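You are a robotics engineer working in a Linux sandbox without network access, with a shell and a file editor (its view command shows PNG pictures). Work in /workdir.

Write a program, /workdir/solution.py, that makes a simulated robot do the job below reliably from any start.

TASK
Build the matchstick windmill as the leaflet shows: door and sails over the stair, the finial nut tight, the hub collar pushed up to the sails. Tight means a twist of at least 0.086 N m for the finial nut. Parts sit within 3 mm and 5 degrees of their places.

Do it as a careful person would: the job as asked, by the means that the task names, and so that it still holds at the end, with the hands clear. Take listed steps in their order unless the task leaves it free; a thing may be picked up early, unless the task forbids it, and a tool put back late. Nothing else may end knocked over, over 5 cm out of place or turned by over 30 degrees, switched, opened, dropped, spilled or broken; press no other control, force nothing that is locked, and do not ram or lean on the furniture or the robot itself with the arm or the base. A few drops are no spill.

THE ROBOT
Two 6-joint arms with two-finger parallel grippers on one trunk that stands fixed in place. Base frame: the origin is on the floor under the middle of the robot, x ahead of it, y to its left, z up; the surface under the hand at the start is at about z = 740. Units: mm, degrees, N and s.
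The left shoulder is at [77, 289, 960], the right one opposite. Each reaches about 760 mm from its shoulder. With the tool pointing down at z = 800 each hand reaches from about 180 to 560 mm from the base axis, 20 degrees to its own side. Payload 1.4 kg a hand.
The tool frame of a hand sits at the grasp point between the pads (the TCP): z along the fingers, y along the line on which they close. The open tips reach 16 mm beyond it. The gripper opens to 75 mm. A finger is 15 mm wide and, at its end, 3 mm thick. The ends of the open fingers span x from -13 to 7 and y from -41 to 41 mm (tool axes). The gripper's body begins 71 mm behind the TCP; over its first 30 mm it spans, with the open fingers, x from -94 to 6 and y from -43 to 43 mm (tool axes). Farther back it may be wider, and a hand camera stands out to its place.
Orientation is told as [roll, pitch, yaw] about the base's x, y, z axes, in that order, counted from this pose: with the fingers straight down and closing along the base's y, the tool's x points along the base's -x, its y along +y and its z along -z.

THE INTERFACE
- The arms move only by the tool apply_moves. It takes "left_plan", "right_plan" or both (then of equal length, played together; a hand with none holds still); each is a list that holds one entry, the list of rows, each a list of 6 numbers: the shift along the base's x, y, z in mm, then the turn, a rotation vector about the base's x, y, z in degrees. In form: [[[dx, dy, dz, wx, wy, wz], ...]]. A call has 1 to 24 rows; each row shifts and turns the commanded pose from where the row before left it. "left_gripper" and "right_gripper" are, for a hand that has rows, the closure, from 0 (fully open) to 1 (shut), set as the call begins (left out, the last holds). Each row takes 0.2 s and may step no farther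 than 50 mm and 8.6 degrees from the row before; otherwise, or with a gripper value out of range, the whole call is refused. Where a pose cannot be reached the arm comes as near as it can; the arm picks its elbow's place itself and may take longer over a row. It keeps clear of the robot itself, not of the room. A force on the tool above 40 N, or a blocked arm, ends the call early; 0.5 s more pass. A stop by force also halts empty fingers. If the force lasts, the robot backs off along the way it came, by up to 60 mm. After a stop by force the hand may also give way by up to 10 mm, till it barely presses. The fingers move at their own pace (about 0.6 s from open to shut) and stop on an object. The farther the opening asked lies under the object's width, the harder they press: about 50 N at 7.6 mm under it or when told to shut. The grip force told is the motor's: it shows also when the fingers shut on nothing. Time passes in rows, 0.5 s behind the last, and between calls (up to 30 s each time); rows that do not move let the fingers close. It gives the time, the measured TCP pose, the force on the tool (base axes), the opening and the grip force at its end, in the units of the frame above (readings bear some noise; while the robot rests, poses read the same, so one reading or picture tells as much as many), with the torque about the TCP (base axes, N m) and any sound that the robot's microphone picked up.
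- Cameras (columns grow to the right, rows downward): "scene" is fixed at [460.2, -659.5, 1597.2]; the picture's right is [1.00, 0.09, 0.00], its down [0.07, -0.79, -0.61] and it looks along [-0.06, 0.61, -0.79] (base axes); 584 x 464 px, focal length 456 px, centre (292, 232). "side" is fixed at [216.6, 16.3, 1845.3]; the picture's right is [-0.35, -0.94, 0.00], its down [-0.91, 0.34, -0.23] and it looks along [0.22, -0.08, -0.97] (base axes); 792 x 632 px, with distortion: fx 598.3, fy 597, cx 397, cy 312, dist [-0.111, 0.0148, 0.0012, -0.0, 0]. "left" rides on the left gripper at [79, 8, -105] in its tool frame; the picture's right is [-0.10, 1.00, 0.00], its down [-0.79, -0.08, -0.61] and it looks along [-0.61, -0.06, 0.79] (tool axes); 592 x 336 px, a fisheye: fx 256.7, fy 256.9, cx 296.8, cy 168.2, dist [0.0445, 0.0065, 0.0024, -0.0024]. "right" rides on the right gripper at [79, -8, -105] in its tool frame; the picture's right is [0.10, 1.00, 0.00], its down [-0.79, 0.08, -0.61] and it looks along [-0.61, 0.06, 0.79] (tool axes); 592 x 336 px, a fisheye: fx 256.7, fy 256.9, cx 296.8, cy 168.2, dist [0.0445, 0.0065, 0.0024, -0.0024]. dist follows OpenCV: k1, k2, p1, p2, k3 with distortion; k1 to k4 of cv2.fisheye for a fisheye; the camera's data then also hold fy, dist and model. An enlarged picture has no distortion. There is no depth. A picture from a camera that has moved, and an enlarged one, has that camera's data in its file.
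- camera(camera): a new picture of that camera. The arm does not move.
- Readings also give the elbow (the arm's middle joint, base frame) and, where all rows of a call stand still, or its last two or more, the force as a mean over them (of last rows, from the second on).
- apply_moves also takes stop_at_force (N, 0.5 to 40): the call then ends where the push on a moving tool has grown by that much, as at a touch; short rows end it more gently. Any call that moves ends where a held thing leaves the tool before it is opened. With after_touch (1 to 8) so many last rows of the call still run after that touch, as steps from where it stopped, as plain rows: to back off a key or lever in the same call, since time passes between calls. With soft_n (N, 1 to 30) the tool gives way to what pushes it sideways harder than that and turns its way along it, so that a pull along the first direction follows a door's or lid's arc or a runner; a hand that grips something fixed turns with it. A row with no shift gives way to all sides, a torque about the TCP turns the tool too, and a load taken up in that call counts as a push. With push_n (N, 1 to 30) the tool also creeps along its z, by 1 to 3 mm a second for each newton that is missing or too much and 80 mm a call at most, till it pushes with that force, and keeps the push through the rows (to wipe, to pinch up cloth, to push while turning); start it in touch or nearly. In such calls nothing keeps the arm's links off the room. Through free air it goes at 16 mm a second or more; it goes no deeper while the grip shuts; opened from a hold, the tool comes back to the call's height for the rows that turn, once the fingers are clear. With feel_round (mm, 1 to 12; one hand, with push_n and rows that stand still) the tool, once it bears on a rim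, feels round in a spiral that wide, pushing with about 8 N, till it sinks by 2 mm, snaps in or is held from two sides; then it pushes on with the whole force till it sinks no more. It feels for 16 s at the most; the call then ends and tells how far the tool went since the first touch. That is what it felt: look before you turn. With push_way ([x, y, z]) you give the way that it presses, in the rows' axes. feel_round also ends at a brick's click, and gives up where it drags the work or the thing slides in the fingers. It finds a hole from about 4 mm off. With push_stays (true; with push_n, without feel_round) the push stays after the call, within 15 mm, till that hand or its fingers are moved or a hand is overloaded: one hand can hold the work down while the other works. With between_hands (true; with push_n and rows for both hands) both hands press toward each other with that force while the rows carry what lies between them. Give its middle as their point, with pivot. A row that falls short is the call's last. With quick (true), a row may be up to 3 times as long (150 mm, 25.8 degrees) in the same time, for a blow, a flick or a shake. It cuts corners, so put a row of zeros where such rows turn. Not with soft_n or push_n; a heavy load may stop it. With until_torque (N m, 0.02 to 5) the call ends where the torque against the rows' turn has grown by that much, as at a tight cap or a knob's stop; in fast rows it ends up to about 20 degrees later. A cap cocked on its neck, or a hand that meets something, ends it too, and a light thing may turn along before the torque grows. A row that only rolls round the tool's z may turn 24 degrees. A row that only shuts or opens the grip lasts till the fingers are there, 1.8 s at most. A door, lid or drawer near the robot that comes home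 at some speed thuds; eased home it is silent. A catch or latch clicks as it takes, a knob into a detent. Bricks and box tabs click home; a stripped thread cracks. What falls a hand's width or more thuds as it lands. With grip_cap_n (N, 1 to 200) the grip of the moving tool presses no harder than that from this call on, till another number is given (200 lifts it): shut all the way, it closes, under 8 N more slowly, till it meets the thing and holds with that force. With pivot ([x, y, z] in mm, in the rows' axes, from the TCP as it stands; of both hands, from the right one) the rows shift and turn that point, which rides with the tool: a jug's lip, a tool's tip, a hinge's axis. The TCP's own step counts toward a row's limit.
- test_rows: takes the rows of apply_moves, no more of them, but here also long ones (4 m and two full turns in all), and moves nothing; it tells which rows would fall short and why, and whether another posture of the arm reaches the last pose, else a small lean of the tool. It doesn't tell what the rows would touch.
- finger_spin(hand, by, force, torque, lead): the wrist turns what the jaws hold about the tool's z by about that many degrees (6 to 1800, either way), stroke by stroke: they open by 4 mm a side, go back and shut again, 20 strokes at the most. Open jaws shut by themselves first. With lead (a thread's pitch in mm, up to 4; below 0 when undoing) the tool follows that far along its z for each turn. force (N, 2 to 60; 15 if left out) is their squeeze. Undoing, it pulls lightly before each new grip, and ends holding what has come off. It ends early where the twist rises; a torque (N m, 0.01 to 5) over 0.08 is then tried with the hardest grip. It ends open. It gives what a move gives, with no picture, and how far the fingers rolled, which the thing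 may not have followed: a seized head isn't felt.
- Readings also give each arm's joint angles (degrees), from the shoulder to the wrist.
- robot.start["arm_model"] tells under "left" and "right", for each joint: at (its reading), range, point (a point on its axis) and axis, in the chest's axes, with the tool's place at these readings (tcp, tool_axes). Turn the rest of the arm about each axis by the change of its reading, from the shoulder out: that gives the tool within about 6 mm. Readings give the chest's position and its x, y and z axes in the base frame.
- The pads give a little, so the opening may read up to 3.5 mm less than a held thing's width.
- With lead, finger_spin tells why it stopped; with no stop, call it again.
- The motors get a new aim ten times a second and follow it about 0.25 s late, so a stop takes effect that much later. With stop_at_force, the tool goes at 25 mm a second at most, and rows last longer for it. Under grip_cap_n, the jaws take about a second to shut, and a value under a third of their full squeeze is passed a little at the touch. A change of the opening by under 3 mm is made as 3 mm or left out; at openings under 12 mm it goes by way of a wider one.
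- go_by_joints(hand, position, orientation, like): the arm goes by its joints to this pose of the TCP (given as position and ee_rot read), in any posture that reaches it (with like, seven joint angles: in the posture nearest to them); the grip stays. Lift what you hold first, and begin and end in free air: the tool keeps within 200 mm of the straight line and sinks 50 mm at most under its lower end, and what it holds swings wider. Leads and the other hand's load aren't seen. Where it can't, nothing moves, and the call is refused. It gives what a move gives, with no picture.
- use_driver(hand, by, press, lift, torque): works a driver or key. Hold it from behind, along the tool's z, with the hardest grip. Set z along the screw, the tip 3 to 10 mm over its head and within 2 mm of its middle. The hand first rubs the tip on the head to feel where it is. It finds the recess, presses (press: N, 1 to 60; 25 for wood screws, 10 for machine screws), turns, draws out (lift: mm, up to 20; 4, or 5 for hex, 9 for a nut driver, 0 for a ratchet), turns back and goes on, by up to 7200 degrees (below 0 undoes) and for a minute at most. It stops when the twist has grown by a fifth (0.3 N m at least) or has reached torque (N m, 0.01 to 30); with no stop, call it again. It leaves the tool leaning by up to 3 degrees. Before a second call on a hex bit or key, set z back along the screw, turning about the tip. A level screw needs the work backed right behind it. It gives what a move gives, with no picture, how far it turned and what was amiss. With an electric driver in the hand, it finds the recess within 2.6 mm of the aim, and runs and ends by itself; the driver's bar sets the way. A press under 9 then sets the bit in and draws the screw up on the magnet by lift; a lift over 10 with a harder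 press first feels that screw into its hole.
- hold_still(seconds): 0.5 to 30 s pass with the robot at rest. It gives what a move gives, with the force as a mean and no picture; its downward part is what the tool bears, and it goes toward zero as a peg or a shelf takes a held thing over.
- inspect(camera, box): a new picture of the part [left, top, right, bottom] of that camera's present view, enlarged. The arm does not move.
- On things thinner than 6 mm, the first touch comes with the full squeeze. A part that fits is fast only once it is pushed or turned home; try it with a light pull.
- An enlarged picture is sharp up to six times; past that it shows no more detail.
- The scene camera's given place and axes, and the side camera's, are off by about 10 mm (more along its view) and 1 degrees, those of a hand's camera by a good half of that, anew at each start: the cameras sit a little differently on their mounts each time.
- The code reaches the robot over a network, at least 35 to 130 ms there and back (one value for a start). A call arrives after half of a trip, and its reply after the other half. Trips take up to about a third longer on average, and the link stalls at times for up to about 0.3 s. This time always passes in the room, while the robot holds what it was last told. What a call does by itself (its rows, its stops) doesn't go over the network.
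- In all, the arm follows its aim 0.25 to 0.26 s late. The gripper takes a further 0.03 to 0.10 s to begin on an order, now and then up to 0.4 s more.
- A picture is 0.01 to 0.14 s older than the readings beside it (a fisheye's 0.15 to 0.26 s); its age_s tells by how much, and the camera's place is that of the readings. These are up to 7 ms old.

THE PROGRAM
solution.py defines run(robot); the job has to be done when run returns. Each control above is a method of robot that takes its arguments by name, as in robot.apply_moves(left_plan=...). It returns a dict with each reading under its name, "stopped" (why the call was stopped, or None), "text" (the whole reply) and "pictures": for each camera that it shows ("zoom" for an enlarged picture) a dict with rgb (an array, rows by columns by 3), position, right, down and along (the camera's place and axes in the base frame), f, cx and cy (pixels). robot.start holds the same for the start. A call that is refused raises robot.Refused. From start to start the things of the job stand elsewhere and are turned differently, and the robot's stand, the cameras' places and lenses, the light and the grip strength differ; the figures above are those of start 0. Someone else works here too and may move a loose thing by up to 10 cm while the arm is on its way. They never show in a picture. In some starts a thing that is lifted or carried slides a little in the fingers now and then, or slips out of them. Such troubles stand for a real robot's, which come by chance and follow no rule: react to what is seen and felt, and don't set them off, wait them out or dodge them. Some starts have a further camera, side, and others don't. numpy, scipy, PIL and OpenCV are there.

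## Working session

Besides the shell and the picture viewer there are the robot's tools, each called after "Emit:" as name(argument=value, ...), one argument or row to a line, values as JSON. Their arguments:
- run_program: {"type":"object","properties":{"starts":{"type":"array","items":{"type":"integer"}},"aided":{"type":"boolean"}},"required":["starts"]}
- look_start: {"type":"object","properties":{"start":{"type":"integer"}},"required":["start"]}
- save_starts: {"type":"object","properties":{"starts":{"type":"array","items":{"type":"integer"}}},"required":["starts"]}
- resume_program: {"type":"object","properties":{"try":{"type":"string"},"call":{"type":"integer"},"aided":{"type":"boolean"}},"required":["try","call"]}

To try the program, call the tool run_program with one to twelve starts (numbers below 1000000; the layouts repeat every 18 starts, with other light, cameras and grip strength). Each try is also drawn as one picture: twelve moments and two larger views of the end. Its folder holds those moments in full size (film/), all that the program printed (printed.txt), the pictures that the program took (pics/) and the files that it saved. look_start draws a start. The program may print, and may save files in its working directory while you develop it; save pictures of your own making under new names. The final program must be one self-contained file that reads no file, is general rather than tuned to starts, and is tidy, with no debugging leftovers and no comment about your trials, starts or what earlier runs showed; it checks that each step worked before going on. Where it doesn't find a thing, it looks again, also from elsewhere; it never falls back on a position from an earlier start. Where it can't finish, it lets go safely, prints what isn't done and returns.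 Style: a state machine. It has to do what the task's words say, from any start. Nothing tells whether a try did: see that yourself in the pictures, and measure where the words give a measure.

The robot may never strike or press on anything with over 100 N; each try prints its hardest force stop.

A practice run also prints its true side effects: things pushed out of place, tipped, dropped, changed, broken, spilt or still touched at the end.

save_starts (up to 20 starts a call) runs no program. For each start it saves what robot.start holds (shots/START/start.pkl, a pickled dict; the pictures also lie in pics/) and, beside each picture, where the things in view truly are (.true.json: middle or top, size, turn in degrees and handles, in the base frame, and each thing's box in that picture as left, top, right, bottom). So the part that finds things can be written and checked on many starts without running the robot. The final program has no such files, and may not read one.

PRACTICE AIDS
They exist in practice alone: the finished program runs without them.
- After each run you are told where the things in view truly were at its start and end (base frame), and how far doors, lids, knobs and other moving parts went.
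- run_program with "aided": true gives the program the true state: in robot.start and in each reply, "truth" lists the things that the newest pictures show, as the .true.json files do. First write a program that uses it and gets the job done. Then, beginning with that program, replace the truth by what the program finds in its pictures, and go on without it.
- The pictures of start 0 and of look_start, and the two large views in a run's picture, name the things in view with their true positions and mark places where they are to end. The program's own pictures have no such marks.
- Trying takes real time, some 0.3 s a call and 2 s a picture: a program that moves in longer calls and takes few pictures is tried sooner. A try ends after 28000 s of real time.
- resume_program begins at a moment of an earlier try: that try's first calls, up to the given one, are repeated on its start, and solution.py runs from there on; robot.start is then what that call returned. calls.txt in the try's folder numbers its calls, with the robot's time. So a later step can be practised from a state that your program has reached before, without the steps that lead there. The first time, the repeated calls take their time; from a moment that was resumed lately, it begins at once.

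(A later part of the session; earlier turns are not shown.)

```bash
cd /workdir; cat src/i_parts.py src/j_plan.py
```

```text
from h_scene import *

# ----------------------------------------------------------------------------
# The parts: how each can rest, how it can be held, and where it goes
# ----------------------------------------------------------------------------


def turns_about(axis, count):
    return list(pose(turn(axis, np.arange(count) * 2 * np.pi / count)))


ANYWHERE = (-200, 200)


class Grip:
    """Two faces that lie across y, and the turns that give the part's like pairs of faces.

    The pads should cover the faces, which span xs and zs, about the point best. The finger tips
    keep a margin inside x_room and z_room, on the sides that they point toward.
    """

    def __init__(self, width, xs, zs, best, x_room=ANYWHERE, z_room=ANYWHERE, turns=(np.eye(4),),
                 margins=(4, 2.5), cost=0):
        self.width, self.spans, self.best = width, np.array([xs, zs], float), np.array(best, float)
        self.room, self.turns, self.margins, self.cost = np.array([x_room, z_room]), turns, margins, cost

    def placements(self):
        """For each way the fingers can point, the best tool poses and their costs."""
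        def lattice(spans, step):
            return np.stack(np.meshgrid(*(np.arange(low + step / 2, high, step) for low, high in spans)),
                            -1).reshape(-1, 2)

        near = np.clip(self.spans, self.best[:, None] - 16, self.best[:, None] + 16)
        face, tips = lattice(near, 1.5), lattice(self.best[:, None] + [-12, 12], 1)
        for sign, angle in itertools.product((1, -1), range(0, 360, 10)):
            rot = aligning(Y, sign * Y) @ turn(Y, angle * DEG)
            axes = rot[::2, ::2]
            across, along = np.moveaxis((face - tips[:, None]) @ axes, -1, 0)
            covered = (along < 0) & (along > -26) & (across < 6) & (across > 0.8 * along - 6.9)
            count = covered.sum(1) + 1e-6
            cost = 9 * np.exp(-count * 1.5 ** 2 / 60) + norm(covered @ face / count[:, None] - self.best) / 2.5
            corners = tips[:, None] + np.outer([-6.9, 6], axes[:, 0])
            inside = np.c_[corners.min(1) - self.room[:, 0], self.room[:, 1] - corners.max(1)]
            inside = inside[:, np.r_[-axes[:, 1], axes[:, 1]] > -0.1].min(1)
            for k in {np.where(inside >= margin, cost, np.inf).argmin() for margin in self.margins}:
                if inside[k] >= min(self.margins) and count[k] * 1.5 ** 2 > 28:
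                    tip = np.array([tips[k, 0], 0, tips[k, 1]])
                    yield pose(rot, tip - rot @ (0, 0, FINGER[0][0])), self.cost + cost[k]


class Grasp:
    """The tool's pose in a part's frame, the width it closes on, and how much less it is liked."""

    def __init__(self, tool, width, cost, openings):
        self.tool, self.width, self.cost, self.openings = tool, width, cost, openings


class Part(Body):
    """A part of the kit. It goes along way, over the last depth mm, to its seat on its parent.

    Its mouth has to pass a tight place gate mm before the seat, and is then turned on by twist.
    """

    def __init__(self, name, solids, symmetries, grips, parent, seat, depth, way=-Z):
        super().__init__(Shape(solids), None)
        self.name, self.symmetries, self.grips = name, symmetries, grips
        self.parent, self.seat, self.depth, self.way = parent, seat, depth, way
        self.mouth, self.gate, self.twist = way * (self.shape.corners @ way).max(), depth, 0.0
        self.holder, self.least_tilt = None, 15 * DEG
        self.sighting, self.last_place, self.in_holder, self.built = None, None, False, False
        self.skin = Skin(self.shape)
        shares = np.bincount(self.skin.sample_materials, minlength=STEEL)[:STEEL]
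        self.colour = np.argmax(shares * np.where(np.arange(STEEL) == WOOD, 0.25, 1))
        self.showiness = self.skin.areas.mean() * np.mean(self.skin.materials < STEEL) * (2 + (self.colour != WOOD))
        self.rests = self.find_rests()
        self.ups = np.array([(rest @ s)[2, :3] for rest, _ in self.rests for s in symmetries])
        self.lookalikes = self.find_lookalikes()
        self.grasps = self.find_grasps()

    def find_rests(self):
        """The unlike ways to lie on a plane at height 0, each with the tilt that it can stand."""
        hulls = [ConvexHull(corners) for corners, material in self.shape.solids if material != DARK]
        mass = np.average([h.points.mean(0) for h in hulls], 0, [h.volume for h in hulls])
        corners, rests = np.vstack([h.points for h in hulls]), []
        for *down, offset in np.unique(ConvexHull(corners).equations.round(4), axis=0):
            rest = pose(aligning(down, -Z), (0, 0, -offset))
            rest[:2, 3] = -apply(rest, self.shape.centre)[:2]
            points, middle = apply(rest, corners), apply(rest, mass)
            foot = ConvexHull(points[points[:, 2] < 0.3, :2], qhull_options="QJ").equations
            tilt = np.arctan2(-(foot[:, :2] @ middle[:2] + foot[:, 2]).max(), middle[2])
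            alike = any((s[:3, :3] @ down) @ other[2, :3] < -0.98 for s in self.symmetries for other, _ in rests)
            if tilt > 5 * DEG and not alike:
                rests.append((rest, tilt))
        return sorted(rests, key=lambda r: -r[0][2, 2] - r[1] / 10)

    def find_lookalikes(self):
        """The turns that are no symmetries and yet leave the part looking much the same."""
        corners = max(self.shape.solids, key=lambda solid: ConvexHull(solid[0]).volume)[0]
        middles = [(corners.min(0) + corners.max(0)) / 2, self.shape.centre]
        found = [np.eye(4)]
        for axis, eighths in itertools.product((Z, X, Y), range(1, 8)):
            turns = [about(middle, turn(axis, eighths * 45 * DEG)) for middle in middles]
            offs = [np.abs(self.shape.distance(apply(turned, self.skin.samples))).mean() for turned in turns]
            turned = turns[np.argmin(offs)]
            if min(offs) < 0.085 * self.shape.radius and all(self.apart(turned, other)[1] > 20 for other in found):
                found.append(turned)
        return found[1:]

    def apart(self, a, b):
        """By how many mm and degrees two poses differ, symmetries aside."""
        cosine = (np.einsum("sij,ij->s", np.array(self.symmetries)[:, :3, :3], a[:3, :3].T @ b[:3, :3]).max() - 1) / 2
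        return norm(apply(a, self.shape.centre) - apply(b, self.shape.centre)), np.arccos(np.clip(cosine, -1, 1)) / DEG

    def turned(self, poses, vectors):
        """A stack of poses, each turned about the part's middle by a rotation vector."""
        centres = apply(poses, self.shape.centre[None])[:, 0]
        rots = Rotation.from_rotvec(vectors).as_matrix() @ poses[:, :3, :3]
        return pose(rots, centres - rots @ self.shape.centre)

    def find_grasps(self):
        """All ways to put the pads on the gripping places without the hand meeting the part."""
        grasps, itself = [], [Body(self.shape, np.eye(4))]
        for grip in self.grips:
            tools, costs = (np.array(a) for a in zip(*grip.placements()))

            def fits(opening, backs, room):
                balls = gripper_balls(opening)
                return np.min([clearance(apply(tools @ shift(0, 0, -back), balls[:, :3]), balls[:, 3], itself, 3)
                               for back in backs], 0) > room

            openings = [min(grip.width + spare, FULL_OPENING) for spare in (16, 10, 6)]
            opened = np.transpose([fits(opening, (0, 8, 16, 28), 1.0) for opening in openings])
            for k in np.flatnonzero(fits(grip.width + 2.5, (0,), 0.1) & opened.any(1)):
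                wide = list(itertools.compress(openings, opened[k]))
                grasps += [Grasp(turned @ tools[k], grip.width, costs[k], wide) for turned in grip.turns]
        return grasps

    def forget(self):
        if self.pose is not None:
            self.last_place = self.centre
        self.pose, self.sighting, self.in_holder, self.built = None, None, False, False

    def goal(self, short=0.0):
        """The pose that falls short of the seat by so much."""
        return self.parent.pose @ shift(-short * self.way) @ self.seat

    def place(self):
        """The pose in a mill that is built without any play."""
        return (self.parent.place() if isinstance(self.parent, Part) else self.parent.pose) @ self.seat

    def miss(self, at):
        """How far a pose falls short of the seat, and how far its mouth lies beside the way there."""
        off = (apply(at, self.mouth) - apply(self.goal(), self.mouth)) @ self.parent.pose[:3, :3]
        return -off @ self.way, norm(np.cross(off, self.way))

    def squared(self, at):
        """Of the poses that are the same as this one by symmetry, the one that is turned most like the seat."""
        return max((at @ s for s in self.symmetries), key=lambda p: np.sum(p[:3, :3] * self.goal()[:3, :3]))


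def make_parts(ground):
    """The parts in the leaflet's order."""
    once, square, eighths = turns_about(Z, 1), turns_about(Z, 4), turns_about(Z, 8)[:4]

    def by_peg(z, cost):
        return Grip(16, (-8, 8), (z, z + 10), (0, z + 5), z_room=(z, 200), turns=square[:2], cost=cost)

    def by_wall(width):
        half = 0.207 * width
        return Grip(width - 2, (-half, half), (0, 30), (0, 18), (-half - 4, half + 4), (0, 200), eighths, (8,))

    def tier(name, width, band, parent, height):
        return Part(name, tier_solids(width, band), square, [by_wall(width), by_peg(30, 3)],
                    parent, shift(0, 0, height), 11)

    def sail(name, colour, seat, depth):
        blades = [end @ pose(turn(Z, 90 * DEG)) for end in turns_about(X, 2)]
        grips = [Grip(5, (21.3, 65.9), (-11.8, 11.8), (y, 0), (18, 200), (-11.8, 11.8), blades, (4,), cost)
                 for y, cost in ((35, 0), (52, 1))]
        grips.append(Grip(23.5, (-3.5, 3.5), (-11.7, 11.7), (0, 0), (-3.5, 3.5), turns=[pose(turn(X, 90 * DEG))],
                          margins=(1.5, 0.4)))
        part = Part(name, sail_solids(colour), [a @ b for a in turns_about(X, 2) for b in turns_about(Z, 2)],
                    grips, shaft, seat, depth, X)
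        part.lookalikes += [shift(0, -10.6, 0), shift(0, 10.6, 0)]
        return part

    stair = Part("stair", stair_solids(), once, [Grip(24, (-4, 16), (0, 13), (7, 7), z_room=(0, 200), margins=(4, 2))],
                 ground, shift(-38, 0, 12), 7)
    door = Part("door tier", door_tier_solids(), once, [by_wall(60), by_peg(30, 3)], ground, shift(10, 0, 12), 11)
    wide = tier("wide tier", 55, RED, door, 30)
    by_boss = Grip(49, (-10, 10), (5, 18), (0, 12), z_room=(5, 200), turns=eighths)
    gallery = Part("gallery", gallery_solids(), square, [by_boss, by_peg(18, 2)], wide, shift(0, 0, 30), 11)
    medium = tier("medium tier", 49, BLUE, gallery, 18)
    narrow = tier("narrow tier", 44, GREEN, medium, 30)
    by_sides = Grip(40, (-30, 45), (0, 26), (2, 15), z_room=(0, 200), margins=(6,))
    by_top = Grip(15, (-7.5, 7.5), (26, 34), (0, 30), z_room=(26, 200), turns=square[1:2], margins=(1.5,), cost=5)
    head = Part("head", head_solids(), once, [by_sides, by_top], narrow, shift(0, 0, 30), 11)
    roof = Part("roof", roof_solids(), square,
                [Grip(44, (-22, 22), (0, 9), (0, 5), z_room=(0, 200), turns=square[:2], margins=(0.4,))],
                head, shift(0, 0, 26), 31.5)
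    by_rim = Grip(17.8, (-3.5, 3.5), (0, 12), (0, 6), (-8.9, 8.9), (-1, 200), turns_about(Z, 24)[:12], (3,))
    nut = Part("finial nut", nut_solids(), turns_about(Z, 24), [by_rim], head, shift(0, 0, 48), 9.5)
    by_faces = [Grip(5, (-7.5, 26.5), (18, 46), best, z_room=(13, 200), margins=(6,), cost=cost)
                for best, cost in (((4, 31), 0), ((13, 37), 2))]
    vane = Part("tail vane", vane_solids(), once, by_faces, head, shift(33.5, 0, 13), 13)
    by_block = Grip(16, (-16, 0), (-8, 8), (-8, 0), (-200, 0), (-8, 8), turns_about(X, 4)[:2])
    shaft = Part("wind shaft", shaft_solids(), turns_about(X, 4), [by_block], head, shift(-30, 0, 15.4), 19, X)
    red = sail("red sail", RED, shift(-19.5, 0, 0), 29.5)
    blue = sail("blue sail", BLUE, pose(turn(X, 90 * DEG), (-26.5, 0, 0)), 22.5)
    by_flats = Grip(22, (-6, 6), (-4.6, 4.6), (0, 0), (-6, 6), (-11, 11), turns_about(X, 8)[:4], (3, 2))
    collar = Part("hub collar", collar_solids(), [a @ b for a in turns_about(X, 4) for b in turns_about(Z, 2)],
                  [by_flats], shaft, shift(-36, 0, 0), 15.5, X)
    nut.least_tilt = vane.least_tilt = 7 * DEG
    roof.gate, nut.twist = 22.5, -70 * DEG
    vane.holder, blue.holder = shift(60, -365, 0), pose(turn(X, 90 * DEG), (-100, -275, 66))
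    return [stair, door, wide, gallery, medium, narrow, head, roof, nut, vane, shaft, red, blue, collar]
from i_parts import *

# ----------------------------------------------------------------------------
# Planning: with which hand and grasp a part gets to its seat, if need be by way of the mat
# ----------------------------------------------------------------------------

BACK_OFF = 42.0         # how far along the fingers a hand stands off before and after a grasp
LIFT = 34.0             # how far a part is lifted straight up
HOVER = 12.0            # how far a part waits before it meets its parent
REGRASP_COST = 14.0
HANDY_DISTANCE = 400.0  # how far ahead of the robot a part is easiest to take


class Move:
    """One carry: the hand, the grasp, its opening at both ends, and the part's pose there."""

    def __init__(self, hand, grasp, openings, source, target, final):
        self.hand, self.grasp, self.source, self.target, self.final = hand, grasp, source, target, final
        self.pick_opening, self.leave_opening = openings


class Place:
    """A pose at which a part may be taken or left, the motions made there, and how much less it is liked."""

    def __init__(self, at, motions=(shift(LIFT / 2 * Z), shift(LIFT * Z)), cost=0.0, care=1.0, askew=False):
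        self.pose, self.motions, self.cost, self.care, self.askew = at, motions, cost, care, askew


class Planner:
    """Weighs every grasp of a part, by either hand, at the places where it may be taken or left."""

    def __init__(self, scene, part, shunned=()):
        self.scene, self.part, self.shunned = scene, part, shunned
        self.holder = next((hand for hand in scene.hands if hand.load), None)
        self.grasps = list(part.grasps)
        if self.holder:
            load = self.holder.load
            self.grasps.append(Grasp(inv(load.pose), load.grasp.width, 0, load.grasp.openings))
        self.tools = np.array([grasp.tool for grasp in self.grasps])
        self.costs = np.array([grasp.cost for grasp in self.grasps], float)
        self.checked = {}

    def reach_costs(self, place):
        """By hand and grasp, the cost of the arm's posture at the part, in the motions, and backed off."""
        tools = place.pose @ self.tools
        usable = np.flatnonzero(tools[:, 2, 2] < 0.45)
        tools, costs = tools[usable], np.full((2, len(tools)), np.inf)
        ends = np.stack([tools, tools @ shift(0, 0, -BACK_OFF)] + [motion @ tools for motion in place.motions[1:]])
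        joints = np.stack([hand.model.joints(ends, rounds=0) for hand in self.scene.hands], -3)
        least, stretch = slack(joints).min(0), np.maximum(90 - joints[0, ..., 2] / DEG, 0)
        flatness = np.maximum(np.arccos(np.clip(-tools[:, 2, 2], -1, 1)) / DEG - 45, 0)
        cost = (np.maximum(20 - least, 0) / 7) ** 2 + (flatness / 25) ** 2 + place.care * (stretch / 20) ** 2
        for h, hand in enumerate(self.scene.hands):
            free = np.flatnonzero(least[h] > 5)
            free = free[body_room(hand.side, joints[:, h, free]).min(0) > 2] if len(free) else free
            costs[h, usable[free]] = cost[h, free] + place.cost
        return costs

    def room(self, hand, grasp, place):
        """The cost of what stands round a grasp, and the opening to come or go with."""
        tool, best = place.pose @ grasp.tool, (np.inf, None)
        needed = -1.0 if self.holder and grasp is self.grasps[-1] else 1.2
        ways = np.array([tool @ shift(0, 0, -back) for back in (0, 12, 26, BACK_OFF)]
                        + [motion @ tool for motion in place.motions])
        for opening in grasp.openings:
            least = self.scene.room(hand, ways, opening, without=[self.part], enough=8, brush=5).min()
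            if place.askew:
                balls = gripper_balls(opening)
                least = min(least, clearance(apply(ways[:4], balls[:, :3]), balls[:, 3], [self.part], 8).min())
            cost = (8 - least) ** 2 / 10 + (16 - min(opening - grasp.width, 16)) / 4
            if least > needed and cost < best[0]:
                best = cost, opening
            if least > 4 or least < -6:
                break
        return best

    def sources(self):
        """The part's pose, and those into which the closing fingers would turn it."""
        part = self.part
        places = [Place(part.pose)]
        if part.pose[2, 3] < MAT_HEIGHT + 30 and not part.in_holder:
            places += [Place(about(part.centre, turn(Z, angle * DEG)) @ part.pose, cost=abs(angle) / 2.5, askew=True)
                       for angle in (-20, -10, 10, 20)]
        return places

    def goals(self):
        part = self.part
        motions = [part.goal(share * (part.depth + HOVER)) @ inv(part.goal()) for share in (0.5, 1)]
        if part.twist:
            motions += [about(part.goal()[:3, 3], turn(Z, share * part.twist)) for share in (0.5, 1)]
        return [Place(part.goal() @ s, motions, care=3) for s in part.symmetries]

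    def spots(self):
        """Places where the part could be left on the mat for another grasp, by the way it rests."""
        part, board = self.part, self.scene.board.pose
        half = BOARD_SIZE / 2 - min(part.shape.radius, 45) - 8
        points = np.array([(x, y, 0) for x in np.linspace(-half[0], half[0], 7)
                           for y in np.linspace(-half[1], half[1], 25)])
        points = apply(board, points)
        others = self.scene.standing([part, self.scene.board])
        column = points[:, None] + np.outer([5, 25, 50], Z)
        room = np.minimum(clearance(column, np.zeros(3), others, 130) - part.shape.radius, 45)
        chosen = []
        for k in np.argsort(np.abs(points[:, 0] - HANDY_DISTANCE) / 12 - room):
            if room[k] > 8 and all(norm(points[k] - other) > 75 for other in chosen):
                chosen.append(points[k])
        return [[Place(pose(turn(Z, yaw * DEG), point) @ rest, cost=(max(20 - tilt / DEG, 0) / 6) ** 2)
                 for point in chosen[:12] for yaw in range(0, 360, 30)]
                for rest, tilt in part.rests if tilt > part.least_tilt]

    def floor_costs(self, at):
        """By grasp, the cost of meeting the mat on which the part lies."""
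        lowest = [(apply(at @ g.tool, balls[:, :3])[:, 2] - balls[:, 3]).min() - MAT_HEIGHT
                  for g in self.grasps for balls in [gripper_balls(g.openings[-1])]]
        return np.where(np.array(lowest) > -4, 0, np.inf)

    def to_seat(self):
        """The first move of the cheapest way to the seat."""
        return self.plan([Place(None)] if self.holder else self.sources(), self.goals(), 3)

    def to_mat(self):
        """The move that frees a hand of the part."""
        return self.plan([Place(None)], [spot for spots in self.spots() for spot in spots], 0)

    def in_place(self, motions):
        """A grasp by which the part can be given some motions where it is."""
        place = Place(self.part.pose, motions)
        return self.plan([place], [place], 0)

    def plan(self, sources, goals, regrasps):
        hands, places = self.scene.hands, sources + goals
        table = np.array([np.full((2, len(self.tools)), np.inf) if place.pose is None else self.reach_costs(place)
                          for place in places])
        if self.holder:
            table[0, hands.index(self.holder), -1] = 0
            self.checked[0, hands.index(self.holder), len(self.tools) - 1] = None
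        for hand, grasp in self.shunned:
            alike = norm(gaps(self.tools, grasp.tool[None]) * [1, 1, 1, 40, 40, 40]) < 12
            table[:, hands.index(hand), alike] += 3

        def check(k, h, g):
            """Adds the cost of the room round a grasp, once; tells whether that was new."""
            if (k, h, g) in self.checked:
                return False
            cost, self.checked[k, h, g] = self.room(hands[h], self.grasps[g], places[k])
            table[k, h, g] += cost
            return cost > 0

        for allowed in sorted({0, regrasps}):
            if allowed:
                for spots in filter(None, self.spots()):
                    floor = self.floor_costs(spots[0].pose)
                    table = np.concatenate([table, [self.reach_costs(spot) + floor for spot in spots]])
                    places += spots
            while True:
                self.cost, self.legs = self.cheapest(table, len(sources), len(sources + goals), allowed)
                if not any([check(k, h, g) for ends, h, g in self.legs for k in ends]):
                    break
            if self.cost < REGRASP_COST + 6:
                break
        if not self.legs:
            raise NoWay(f"no hand can take the {self.part.name} to its place")
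        (first, last), h, g = self.legs[0]
        return Move(hands[h], self.grasps[g], (self.checked[first, h, g], self.checked[last, h, g]),
                    places[first].pose, places[last].pose, places[last] in goals)

    def cheapest(self, table, goals, spots, regrasps):
        """The least cost from a source to a goal, and the carries: their two places, hand and grasp.

        The table's rows are sources, from goals on goals, and from spots on spots.
        """
        flat = table.reshape(len(table), -1)
        live = np.flatnonzero(np.isfinite(flat[goals:]).any(0))
        flat, own = flat[:, live], np.tile(self.costs, table.shape[1])[live]
        onward = np.full(len(table), np.inf)
        onward[goals:spots], stages = 0, []
        for _ in range(regrasps + 1 if len(live) else 0):
            ends = (flat + onward[:, None]).argmin(0)
            totals = flat + (flat[ends, np.arange(len(ends))] + onward[ends] + own)
            stages.append((ends, totals.argmin(1)))
            onward[spots:] = totals[spots:].min(1) + REGRASP_COST
        if not stages or not np.isfinite(totals[:goals].min()):
            return np.inf, []
        legs, place = [], totals[:goals].min(1).argmin()
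        for ends, choices in stages[::-1]:
            choice = choices[place]
            legs.append(((place, ends[choice]), *divmod(live[choice], len(self.costs))))
            place = ends[choice]
            if place < spots:
                break
        return totals[:goals].min(), legs
```

```bash
cd /workdir; cat src/k_find.py
```

```text
from j_plan import *

# ----------------------------------------------------------------------------
# Finding loose parts: guess poses from the colours, then fit them to the edges
# ----------------------------------------------------------------------------

LEVEL = spread([3, 3, 0.3], [0.3, 0.3, 6])
LEANING = spread(3, 8)
# The middles of the patches, on a hand's own side of the board, in which it looks the table over.
PATCHES = [(110, 85), (-110, 85), (-110, 255), (110, 255), (110, 425), (-110, 425)]


class Missing(Trouble):
    """A part is not where it was thought to be."""

    def __init__(self, part):
        super().__init__(f"the {part.name} is not where it was")
        part.forget()


class NotFound(Trouble):
    """A search has not shown a part."""


class Evidence:
    """For each pixel of a view, how much likelier it shows each material than the empty table."""

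    def __init__(self, view, known=(), backdrop=()):
        self.view = view
        rgb = view.plain(view.target)
        costs = costs_of(cv2.GaussianBlur(rgb, (0, 0), 1.0)[::2, ::2])
        empty = np.minimum(costs[..., [MAT, TABLE, BLACK]].min(2), 3)
        self.odds = np.clip(empty[..., None] - costs[..., :BEECH], -2.5, 2.5).astype(np.float16)
        self.odds[..., STEEL:] = np.maximum(self.odds[..., STEEL:], -1) + 0.3
        least = costs[..., :STEEL].min(2, keepdims=True)
        self.colours = ((costs[..., :STEEL] < least + 0.5) & (least < empty[..., None] - 1)
                        & ~view.covered(backdrop)[::2, ::2, None])
        self.free = np.ones(empty.shape, bool)
        self.cover(view.screens + list(known))

    def cover(self, bodies):
        mask = cv2.dilate(self.view.covered(bodies).astype(np.uint8), np.ones((7, 7)))
        self.free = self.free & (mask[::2, ::2] == 0)

    def look_up(self, uv, materials):
        """The odds of materials at pixels, and whether the pixels tell anything."""
        u, v = np.moveaxis(np.clip(uv / 2 + 0.5, 0, np.array(self.free.shape[::-1]) - 1).astype(int), -1, 0)
        return self.odds[v, u, materials], self.view.shows(uv, 0) & self.free[v, u]

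    def weigh(self, skin, poses):
        """For a stack of poses, roughly: the odds summed over the part's area, and the share of it in view."""
        view, out = self.view, np.zeros((2, len(poses)))
        near = np.flatnonzero(view.shows(view.project(poses[:, :3, 3]), -90) & (view.local(poses[:, :3, 3])[:, 2] > 30))
        if len(near):
            local = (inv(view.pose) @ poses[near]).astype(np.float32)
            ways = ((local[:, None, :3, 3] @ local[:, :3, :3])[:, 0] @ skin.WAYS.T).argmax(1)
            points = apply(local, skin.points[ways])
            odds, seen = self.look_up(points[..., :2] / points[..., 2:] * view.f + view.middle, skin.materials[ways])
            out[:, near] = (seen * odds).mean(1, dtype=float) * skin.areas[ways], seen.mean(1)
        return out

    def weigh_closely(self, body):
        """The odds summed over the area that a body covers, and that area, in square mm."""
        view, step = self.view, max(0.6, body.shape.radius / 50)
        scale = view.f / view.local(body.centre)[2]
        corners = view.project(apply(body.pose, body.shape.corners))
        uv = np.stack(np.meshgrid(*(np.arange(low, high, step * scale) for low, high in
                                    zip(corners.min(0), corners.max(0)))), -1).reshape(-1, 2)
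        materials = view.cast(uv, [body])[1]
        odds, seen = self.look_up(uv[materials != OTHER], materials[materials != OTHER])
        return np.array([odds[seen].sum(dtype=float), seen.sum()]) * step ** 2


class Sighting:
    """A part fitted to some views, and how well the colours and the edges bear that out."""

    def __init__(self, part, at, doubt, evidence, others, reach, start=None):
        fit = fit_shape(part.shape, at, doubt, [e.view for e in evidence], others, reach, start)
        odds, area = sum(e.weigh_closely(Body(part.shape, fit.pose)) for e in evidence)
        self.pose, self.doubt, self.share = fit.pose, fit.doubt, fit.share
        self.evidence, self.colour = [copy.copy(e) for e in evidence], odds / (area + 1)
        self.merit = odds / 100 + 0.1 * fit.count * (2 - 1 / max(fit.share, 0.05))
        self.good = self.share > 0.45 and self.colour > 0.2 and fit.count > 12
        self.lead = np.inf

    def sights(self):
        return np.array([unit(self.pose[:3, 3] - e.view.pose[:3, 3]) for e in self.evidence])


class Finder:
    """Finds where the loose parts lie."""

    def __init__(self, scene):
        self.scene, self.random = scene, np.random.default_rng(0)

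    def evidence(self, view, part=None):
        scene = self.scene
        return Evidence(view, scene.bodies([scene.board, part]), [scene.surroundings])

    def floor(self, points):
        """The height of the table, the board or the ground under some points."""
        local = points[..., :2] - self.scene.board.pose[:2, 3]
        on_board = (np.abs(local) < BOARD_SIZE / 2).all(-1)
        on_ground = (np.abs(local - GROUND_ON_BOARD[:2, 3]) < GROUND_SIZE[:2] / 2 + 4).all(-1)
        return MAT_HEIGHT + BOARD_THICKNESS * (on_board - 1.0) + GROUND_SIZE[2] * on_ground

    def settle(self, part, poses):
        """Lets poses down onto what lies under them, and tells where that is flat; there the part lies level."""
        outline = np.vstack([part.shape.corners, part.skin.samples[:60]])
        flat = np.ptp(self.floor(apply(poses, outline)), axis=1) == 0
        up = (poses[:, :3, :3] @ part.ups[(poses[:, 2, :3] @ part.ups.T).argmax(1)][..., None])[..., 0]
        tilt = np.arccos(np.clip(up[:, 2], -1, 1))
        poses = part.turned(poses, unit(np.cross(up, Z)) * (tilt * (flat | (tilt < 4 * DEG)))[:, None])
        points = apply(poses, outline)
        poses[:, 2, 3] += (self.floor(points) - points[..., 2]).max(1)
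        return poses, flat

    def traces(self, part, evidence):
        """The lines of sight, as eyes and rays, to pixels of the part's most telling colour."""
        eyes, rays, board = [], [], self.scene.board.pose[:3, 3]
        for e in evidence:
            mask = e.free & e.colours[..., part.colour]
            uv = 2.0 * np.argwhere(cv2.erode(mask.astype(np.uint8), np.ones((2, 2))))[:, ::-1]
            uv = uv[(np.abs(e.view.on_plane(uv, MAT_HEIGHT) - board)[:, :2] < BOARD_SIZE / 2 + [130, 200]).all(1)]
            rays.append(e.view.rays(uv))
            eyes.append(np.tile(e.view.pose[:3, 3], (len(uv), 1)))
        return np.vstack(eyes), np.vstack(rays)

    def guesses(self, part, eyes, rays):
        """For each line of sight, a chance pose in which it would meet that colour on the part."""
        random, count, board = self.random, len(rays), self.scene.board.pose[:3, 3]
        spots = meet_level(eyes, rays, MAT_HEIGHT + 10)
        rests = np.array([rest for rest, _ in part.rests])
        rests = rests[np.maximum(random.integers(-len(rests) // 3, len(rests), count), 0)]
        poses = pose(turn(Z, random.uniform(0, 2 * np.pi, count)), spots) @ rests
        beyond = np.abs(spots - board)[:, :2] - BOARD_SIZE / 2
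        outward = np.eye(3)[beyond.argmax(1)] * np.sign(spots - board)
        tilt = random.uniform(-25, 40, count).clip(0) * DEG * (np.abs(beyond.max(1)) < part.shape.radius + 10)
        poses = part.turned(poses, np.cross(Z, outward) * tilt[:, None])
        own = random.choice(part.skin.samples[part.skin.sample_materials == part.colour], count)
        for _ in range(2):
            points = apply(self.settle(part, poses)[0], own[:, None])[:, 0]
            poses[:, :3, 3] += meet_level(eyes, rays, points[:, 2:]) - points
        return self.settle(part, poses)[0]

    def scores(self, part, evidence, poses):
        odds, shown = sum(e.weigh(part.skin, poses) for e in evidence)
        inside = self.scene.surroundings.shape.distance(poses[:, :3, 3] - self.scene.board.pose[:3, 3]) < -8
        return np.where(inside, -np.inf, odds / np.maximum(shown, 1))

    def likeliest(self, part, evidence, poses):
        """Improves guesses by the colours alone, and gives the best few that are turned unlike."""
        for width in (1, 0.7, 0.5, 0.35, 0.25, 0.15, 0):
            scores, best = self.scores(part, evidence, poses), []
            for k in np.argsort(-scores)[:300]:
                if len(best) < 7 and all(part.apart(poses[k], poses[b])[1] > 30 for b in best):
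                    best.append(k)
            if width:
                steps = self.random.normal(size=(len(best) * 40, 6)) * width
                steps *= self.random.uniform(0.2, 1.2, (len(steps), 1))
                steps *= np.r_[[0.2 * part.shape.radius] * 3, 10 * DEG, 10 * DEG, 20 * DEG]
                tries = shift(steps[:, :3]) @ part.turned(np.repeat(poses[best], 40, 0), steps[:, 3:])
                poses = np.vstack([poses[best], self.settle(part, tries)[0]])
        return [poses[k] for k in best if scores[k] > 0.7 * scores[best[0]] > 0][:4]

    def shown(self, part, at, evidence):
        return np.array([e.weigh(part.skin, at[None])[1, 0] for e in evidence])

    def showing(self, part, at, evidence):
        """The few views that show most of a part at a pose."""
        shown = self.shown(part, at, evidence)
        return [evidence[k] for k in np.argsort(-shown)[:5] if shown[k] > 0.3]

    def sight_resting(self, part, at, evidence):
        poses, flat = self.settle(part, at[None])
        return Sighting(part, poses[0], LEVEL if flat[0] else LEANING, evidence, self.scene.bodies([part]), 4)

    def best_of(self, part, sightings):
        """The best of some sightings, with its lead over those that are turned otherwise."""
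        best = max(sightings, key=lambda s: s.merit)
        best.lead = min([best.merit - s.merit for s in sightings if part.apart(s.pose, best.pose)[1] > 20], default=np.inf)
        return best

    def rivals(self, part, sighting):
        """The sightings of the ways to lie that look much like this one."""
        poses = [sighting.pose @ turned for turned in part.lookalikes]
        lying = min((part.ups @ sighting.pose[2, :3]).max(), 0.97) - 0.02
        return [self.sight_resting(part, at, sighting.evidence) for at in poses if (part.ups @ at[2, :3]).max() > lying]

    def identify(self, part, evidence, near=None):
        """The best sighting of a part in some views, if need be only near a point; None if it is not there."""
        if part.holder is not None:
            at = self.scene.board.pose @ part.holder
            if showing := self.showing(part, at, evidence):
                held = Sighting(part, at, spread(1, 2), showing, self.scene.bodies([part]), 3)
                if held.share > 0.3 and held.colour > 0.5 and part.apart(held.pose, at)[0] < 3:
                    return held
        eyes, rays = self.traces(part, evidence)
        if near is not None:
            close = norm(np.cross(near - eyes, rays)) < part.shape.radius + 10
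            eyes, rays = eyes[close], rays[close]
        spots = meet_level(eyes, rays, MAT_HEIGHT + 10)
        for _ in range(5):
            if len(rays) < 12:
                break
            _, cell, crowd = np.unique(spots[:, :2] // 30, axis=0, return_inverse=True, return_counts=True)
            chance = 1 / (crowd[cell.ravel()] + 40.0)
            picked = self.random.choice(len(rays), 700, p=chance / chance.sum())
            poses = self.guesses(part, eyes[picked], rays[picked])
            close = norm(spots - spots[picked[self.scores(part, evidence, poses).argmax()]]) < max(part.shape.radius, 30)
            picked = self.random.choice(np.flatnonzero(close), 600)
            poses = self.likeliest(part, evidence, self.guesses(part, eyes[picked], rays[picked]))
            if poses and (showing := self.showing(part, poses[0], evidence)):
                found = [self.sight_resting(part, at, showing) for at in poses]
                best = self.best_of(part, found)
                if best.share > 0.35:
                    best = self.best_of(part, found + self.rivals(part, best))
                if best.good:
                    return best
            eyes, rays, spots = eyes[~close], rays[~close], spots[~close]
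        return None

    def record(self, part, sighting):
        part.pose, part.sighting = sighting.pose, sighting
        part.in_holder = part.holder is not None and part.apart(part.pose, self.scene.board.pose @ part.holder)[0] < 4
        note('seen', part, sighting)  #dev

    def record_all(self, views):
        """Notes every part that is not yet known and shows in some views, the showiest first."""
        evidence = [self.evidence(view) for view in views]
        order = sorted(self.scene.parts, key=lambda part: (part.holder is None, -part.showiness))
        for part in order + order:
            if part.pose is None and (sighting := self.identify(part, evidence)):
                self.record(part, sighting)
                for e in evidence:
                    e.cover([part])

    def view_of_patch(self, hand, point, swing=0.0):
        self.scene.park(self.scene.other(hand))
        return self.scene.look_along(hand, point, 150, turn(Z, hand.bearing(point) + swing) @ (0.6, 0, -0.8))

    def survey(self):
        """Looks the whole table over."""
        views = []
        for hand, (x, y) in itertools.product(self.scene.hands, PATCHES):
            with contextlib.suppress(NoWay):
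                views.append(self.view_of_patch(hand, apply(self.scene.board.pose, (x, y * hand.side, 0))))
        self.record_all(views)

    def search(self, part, swings=(0, 50 * DEG, -50 * DEG)):
        """Looks for a part round where it was last and then all over the table, from changing directions."""
        scene = self.scene
        points = apply(scene.board.pose, [(x, y * side, 0) for side in (1, -1) for x, y in PATCHES])
        if part.last_place is not None:
            points = np.vstack([(*part.last_place[:2], MAT_HEIGHT), points[np.argsort(norm(points - part.last_place))]])
        for swing in swings:
            views = []
            for point in points:
                hand = scene.hands[int(point[1] < 150 * np.sign(swing))]
                with contextlib.suppress(NoWay):
                    views = views[-3:] + [self.view_of_patch(hand, point, swing)]
                    self.record_all(views)
                if part.pose is not None:
                    return
        raise NotFound(f"the {part.name} is not to be found")

    def is_level(self, part):
        return (part.ups @ part.pose[2, :3]).max() > np.cos(2 * DEG)

    def is_clear(self, part):
        """Whether the views so far leave no doubt how a part lies."""
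        sighting = part.sighting
        if sighting is None or part.in_holder:
            return True
        sights = sighting.sights()
        return (sighting.lead > 2 and self.shown(part, part.pose, sighting.evidence).max() > 0.7
                and (self.is_level(part) or (sights @ sights.T).min() < np.cos(25 * DEG)))

    def view_from_elsewhere(self, part):
        """A close view of a part from a direction unlike those from which it has been seen."""
        scene, options = self.scene, []
        for hand in scene.hands:
            tools, sights = scene.viewpoints(hand, part.centre, (230, 300, 380))
            costs = (4 * (unit(sights) @ part.sighting.sights().T).max(1) + norm(sights) / 300
                     + 3 * (unit(sights)[:, 2] + 0.6) ** 2)
            options.append((np.sort(costs)[:8].mean() if len(costs) else np.inf, hand, tools, costs))
        for _, hand, tools, costs in sorted(options, key=lambda option: option[0]):
            with contextlib.suppress(NoWay):
                scene.park(scene.other(hand))
                scene.go_to_best(hand, tools, costs, apply(part.pose, part.skin.samples[:12]), [part])
                return scene.look(hand, part.centre, part.shape.radius + 35)
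        raise NoWay(f"no camera gets a view of the {part.name}")

    def examine(self, part):
        """Looks at a part from further directions until it is clear how it lies."""
        for _ in range(3):
            if not self.is_clear(part):
                new = self.evidence(self.view_from_elsewhere(part), part)
                stayed = new.weigh(part.skin, part.pose[None])[0, 0] > 0
                sighting = self.identify(part, [new] + part.sighting.evidence[:4 * stayed], part.centre)
                if sighting is None:
                    raise Missing(part)
                self.record(part, sighting)

    def confirm(self, hand, part):
        """Checks and refines a loose part's pose from where a hand is."""
        evidence = [self.evidence(self.scene.look(hand, part.centre, part.shape.radius + 25), part)]
        doubt = spread(1, 2) if part.in_holder else LEVEL if self.is_level(part) else spread(1.5, 3)
        sighting = Sighting(part, part.pose, doubt, evidence, self.scene.bodies([part]), 4)
        note('confirm', part, sighting)  #dev
        mm, degrees = part.apart(sighting.pose, part.pose)
        if sighting.share > (0.35 if part.in_holder else 0.5) and sighting.colour > 0.2 and mm < 5 and degrees < 12:
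            part.pose = sighting.pose
        elif sighting := self.identify(part, evidence):
            self.record(part, sighting)
            raise Trouble(f"the {part.name} lies otherwise than was thought")
        else:
            raise Missing(part)

    def sight_load(self, hand, views, thorough=False):
        """Finds how a part sits in a hand, also after it has slid or turned between the pads."""
        part, tool = hand.load.part, views[0].tool
        evidence, others = [self.evidence(view, part) for view in views], self.scene.bodies([part])
        axes = block_diag(tool[:3, :3], tool[:3, :3])
        doubt = axes @ spread([2.5, 0.7, 2.5], [1.5, 5, 1.5]) @ axes.T

        def sight(at, slack=1):
            return Sighting(part, at, carried(doubt * slack, at[:3, 3] - tool[:3, 3]), evidence, others, 3)

        found = [sight(tool @ hand.load.pose)]
        if found[0].share < 0.6 or not found[0].good:
            slides = np.stack(np.meshgrid(range(-15, 16, 3), 0, range(-15, 22, 3)), -1).reshape(-1, 3)
            poses = (tool @ pose(turn(Y, np.arange(-48, 49, 6) * DEG)[:, None], slides)
                     @ hand.load.pose).reshape(-1, 4, 4)
            scores = sum(e.weigh(part.skin, poses)[0] for e in evidence)
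            for _ in range(4):
                best = poses[scores.argmax()]
                found.append(sight(best, 4))
                scores[norm(gaps(poses, best[None]) * [1, 1, 1, 30, 30, 30]) < 7] = -np.inf
        best = max(found, key=lambda s: s.merit)
        if thorough:
            rival = max([sight(best.pose @ turned) for turned in part.lookalikes] + [best], key=lambda s: s.merit)
            best = rival if rival.merit > best.merit + 2 else best
        note('load', part, best, tool @ hand.load.pose, len(found))  #dev
        if best.share < 0.35 or best.colour < 0:
            raise Trouble(f"the {part.name} is not seen in the hand")
        hand.load.pose = inv(tool) @ best.pose
```

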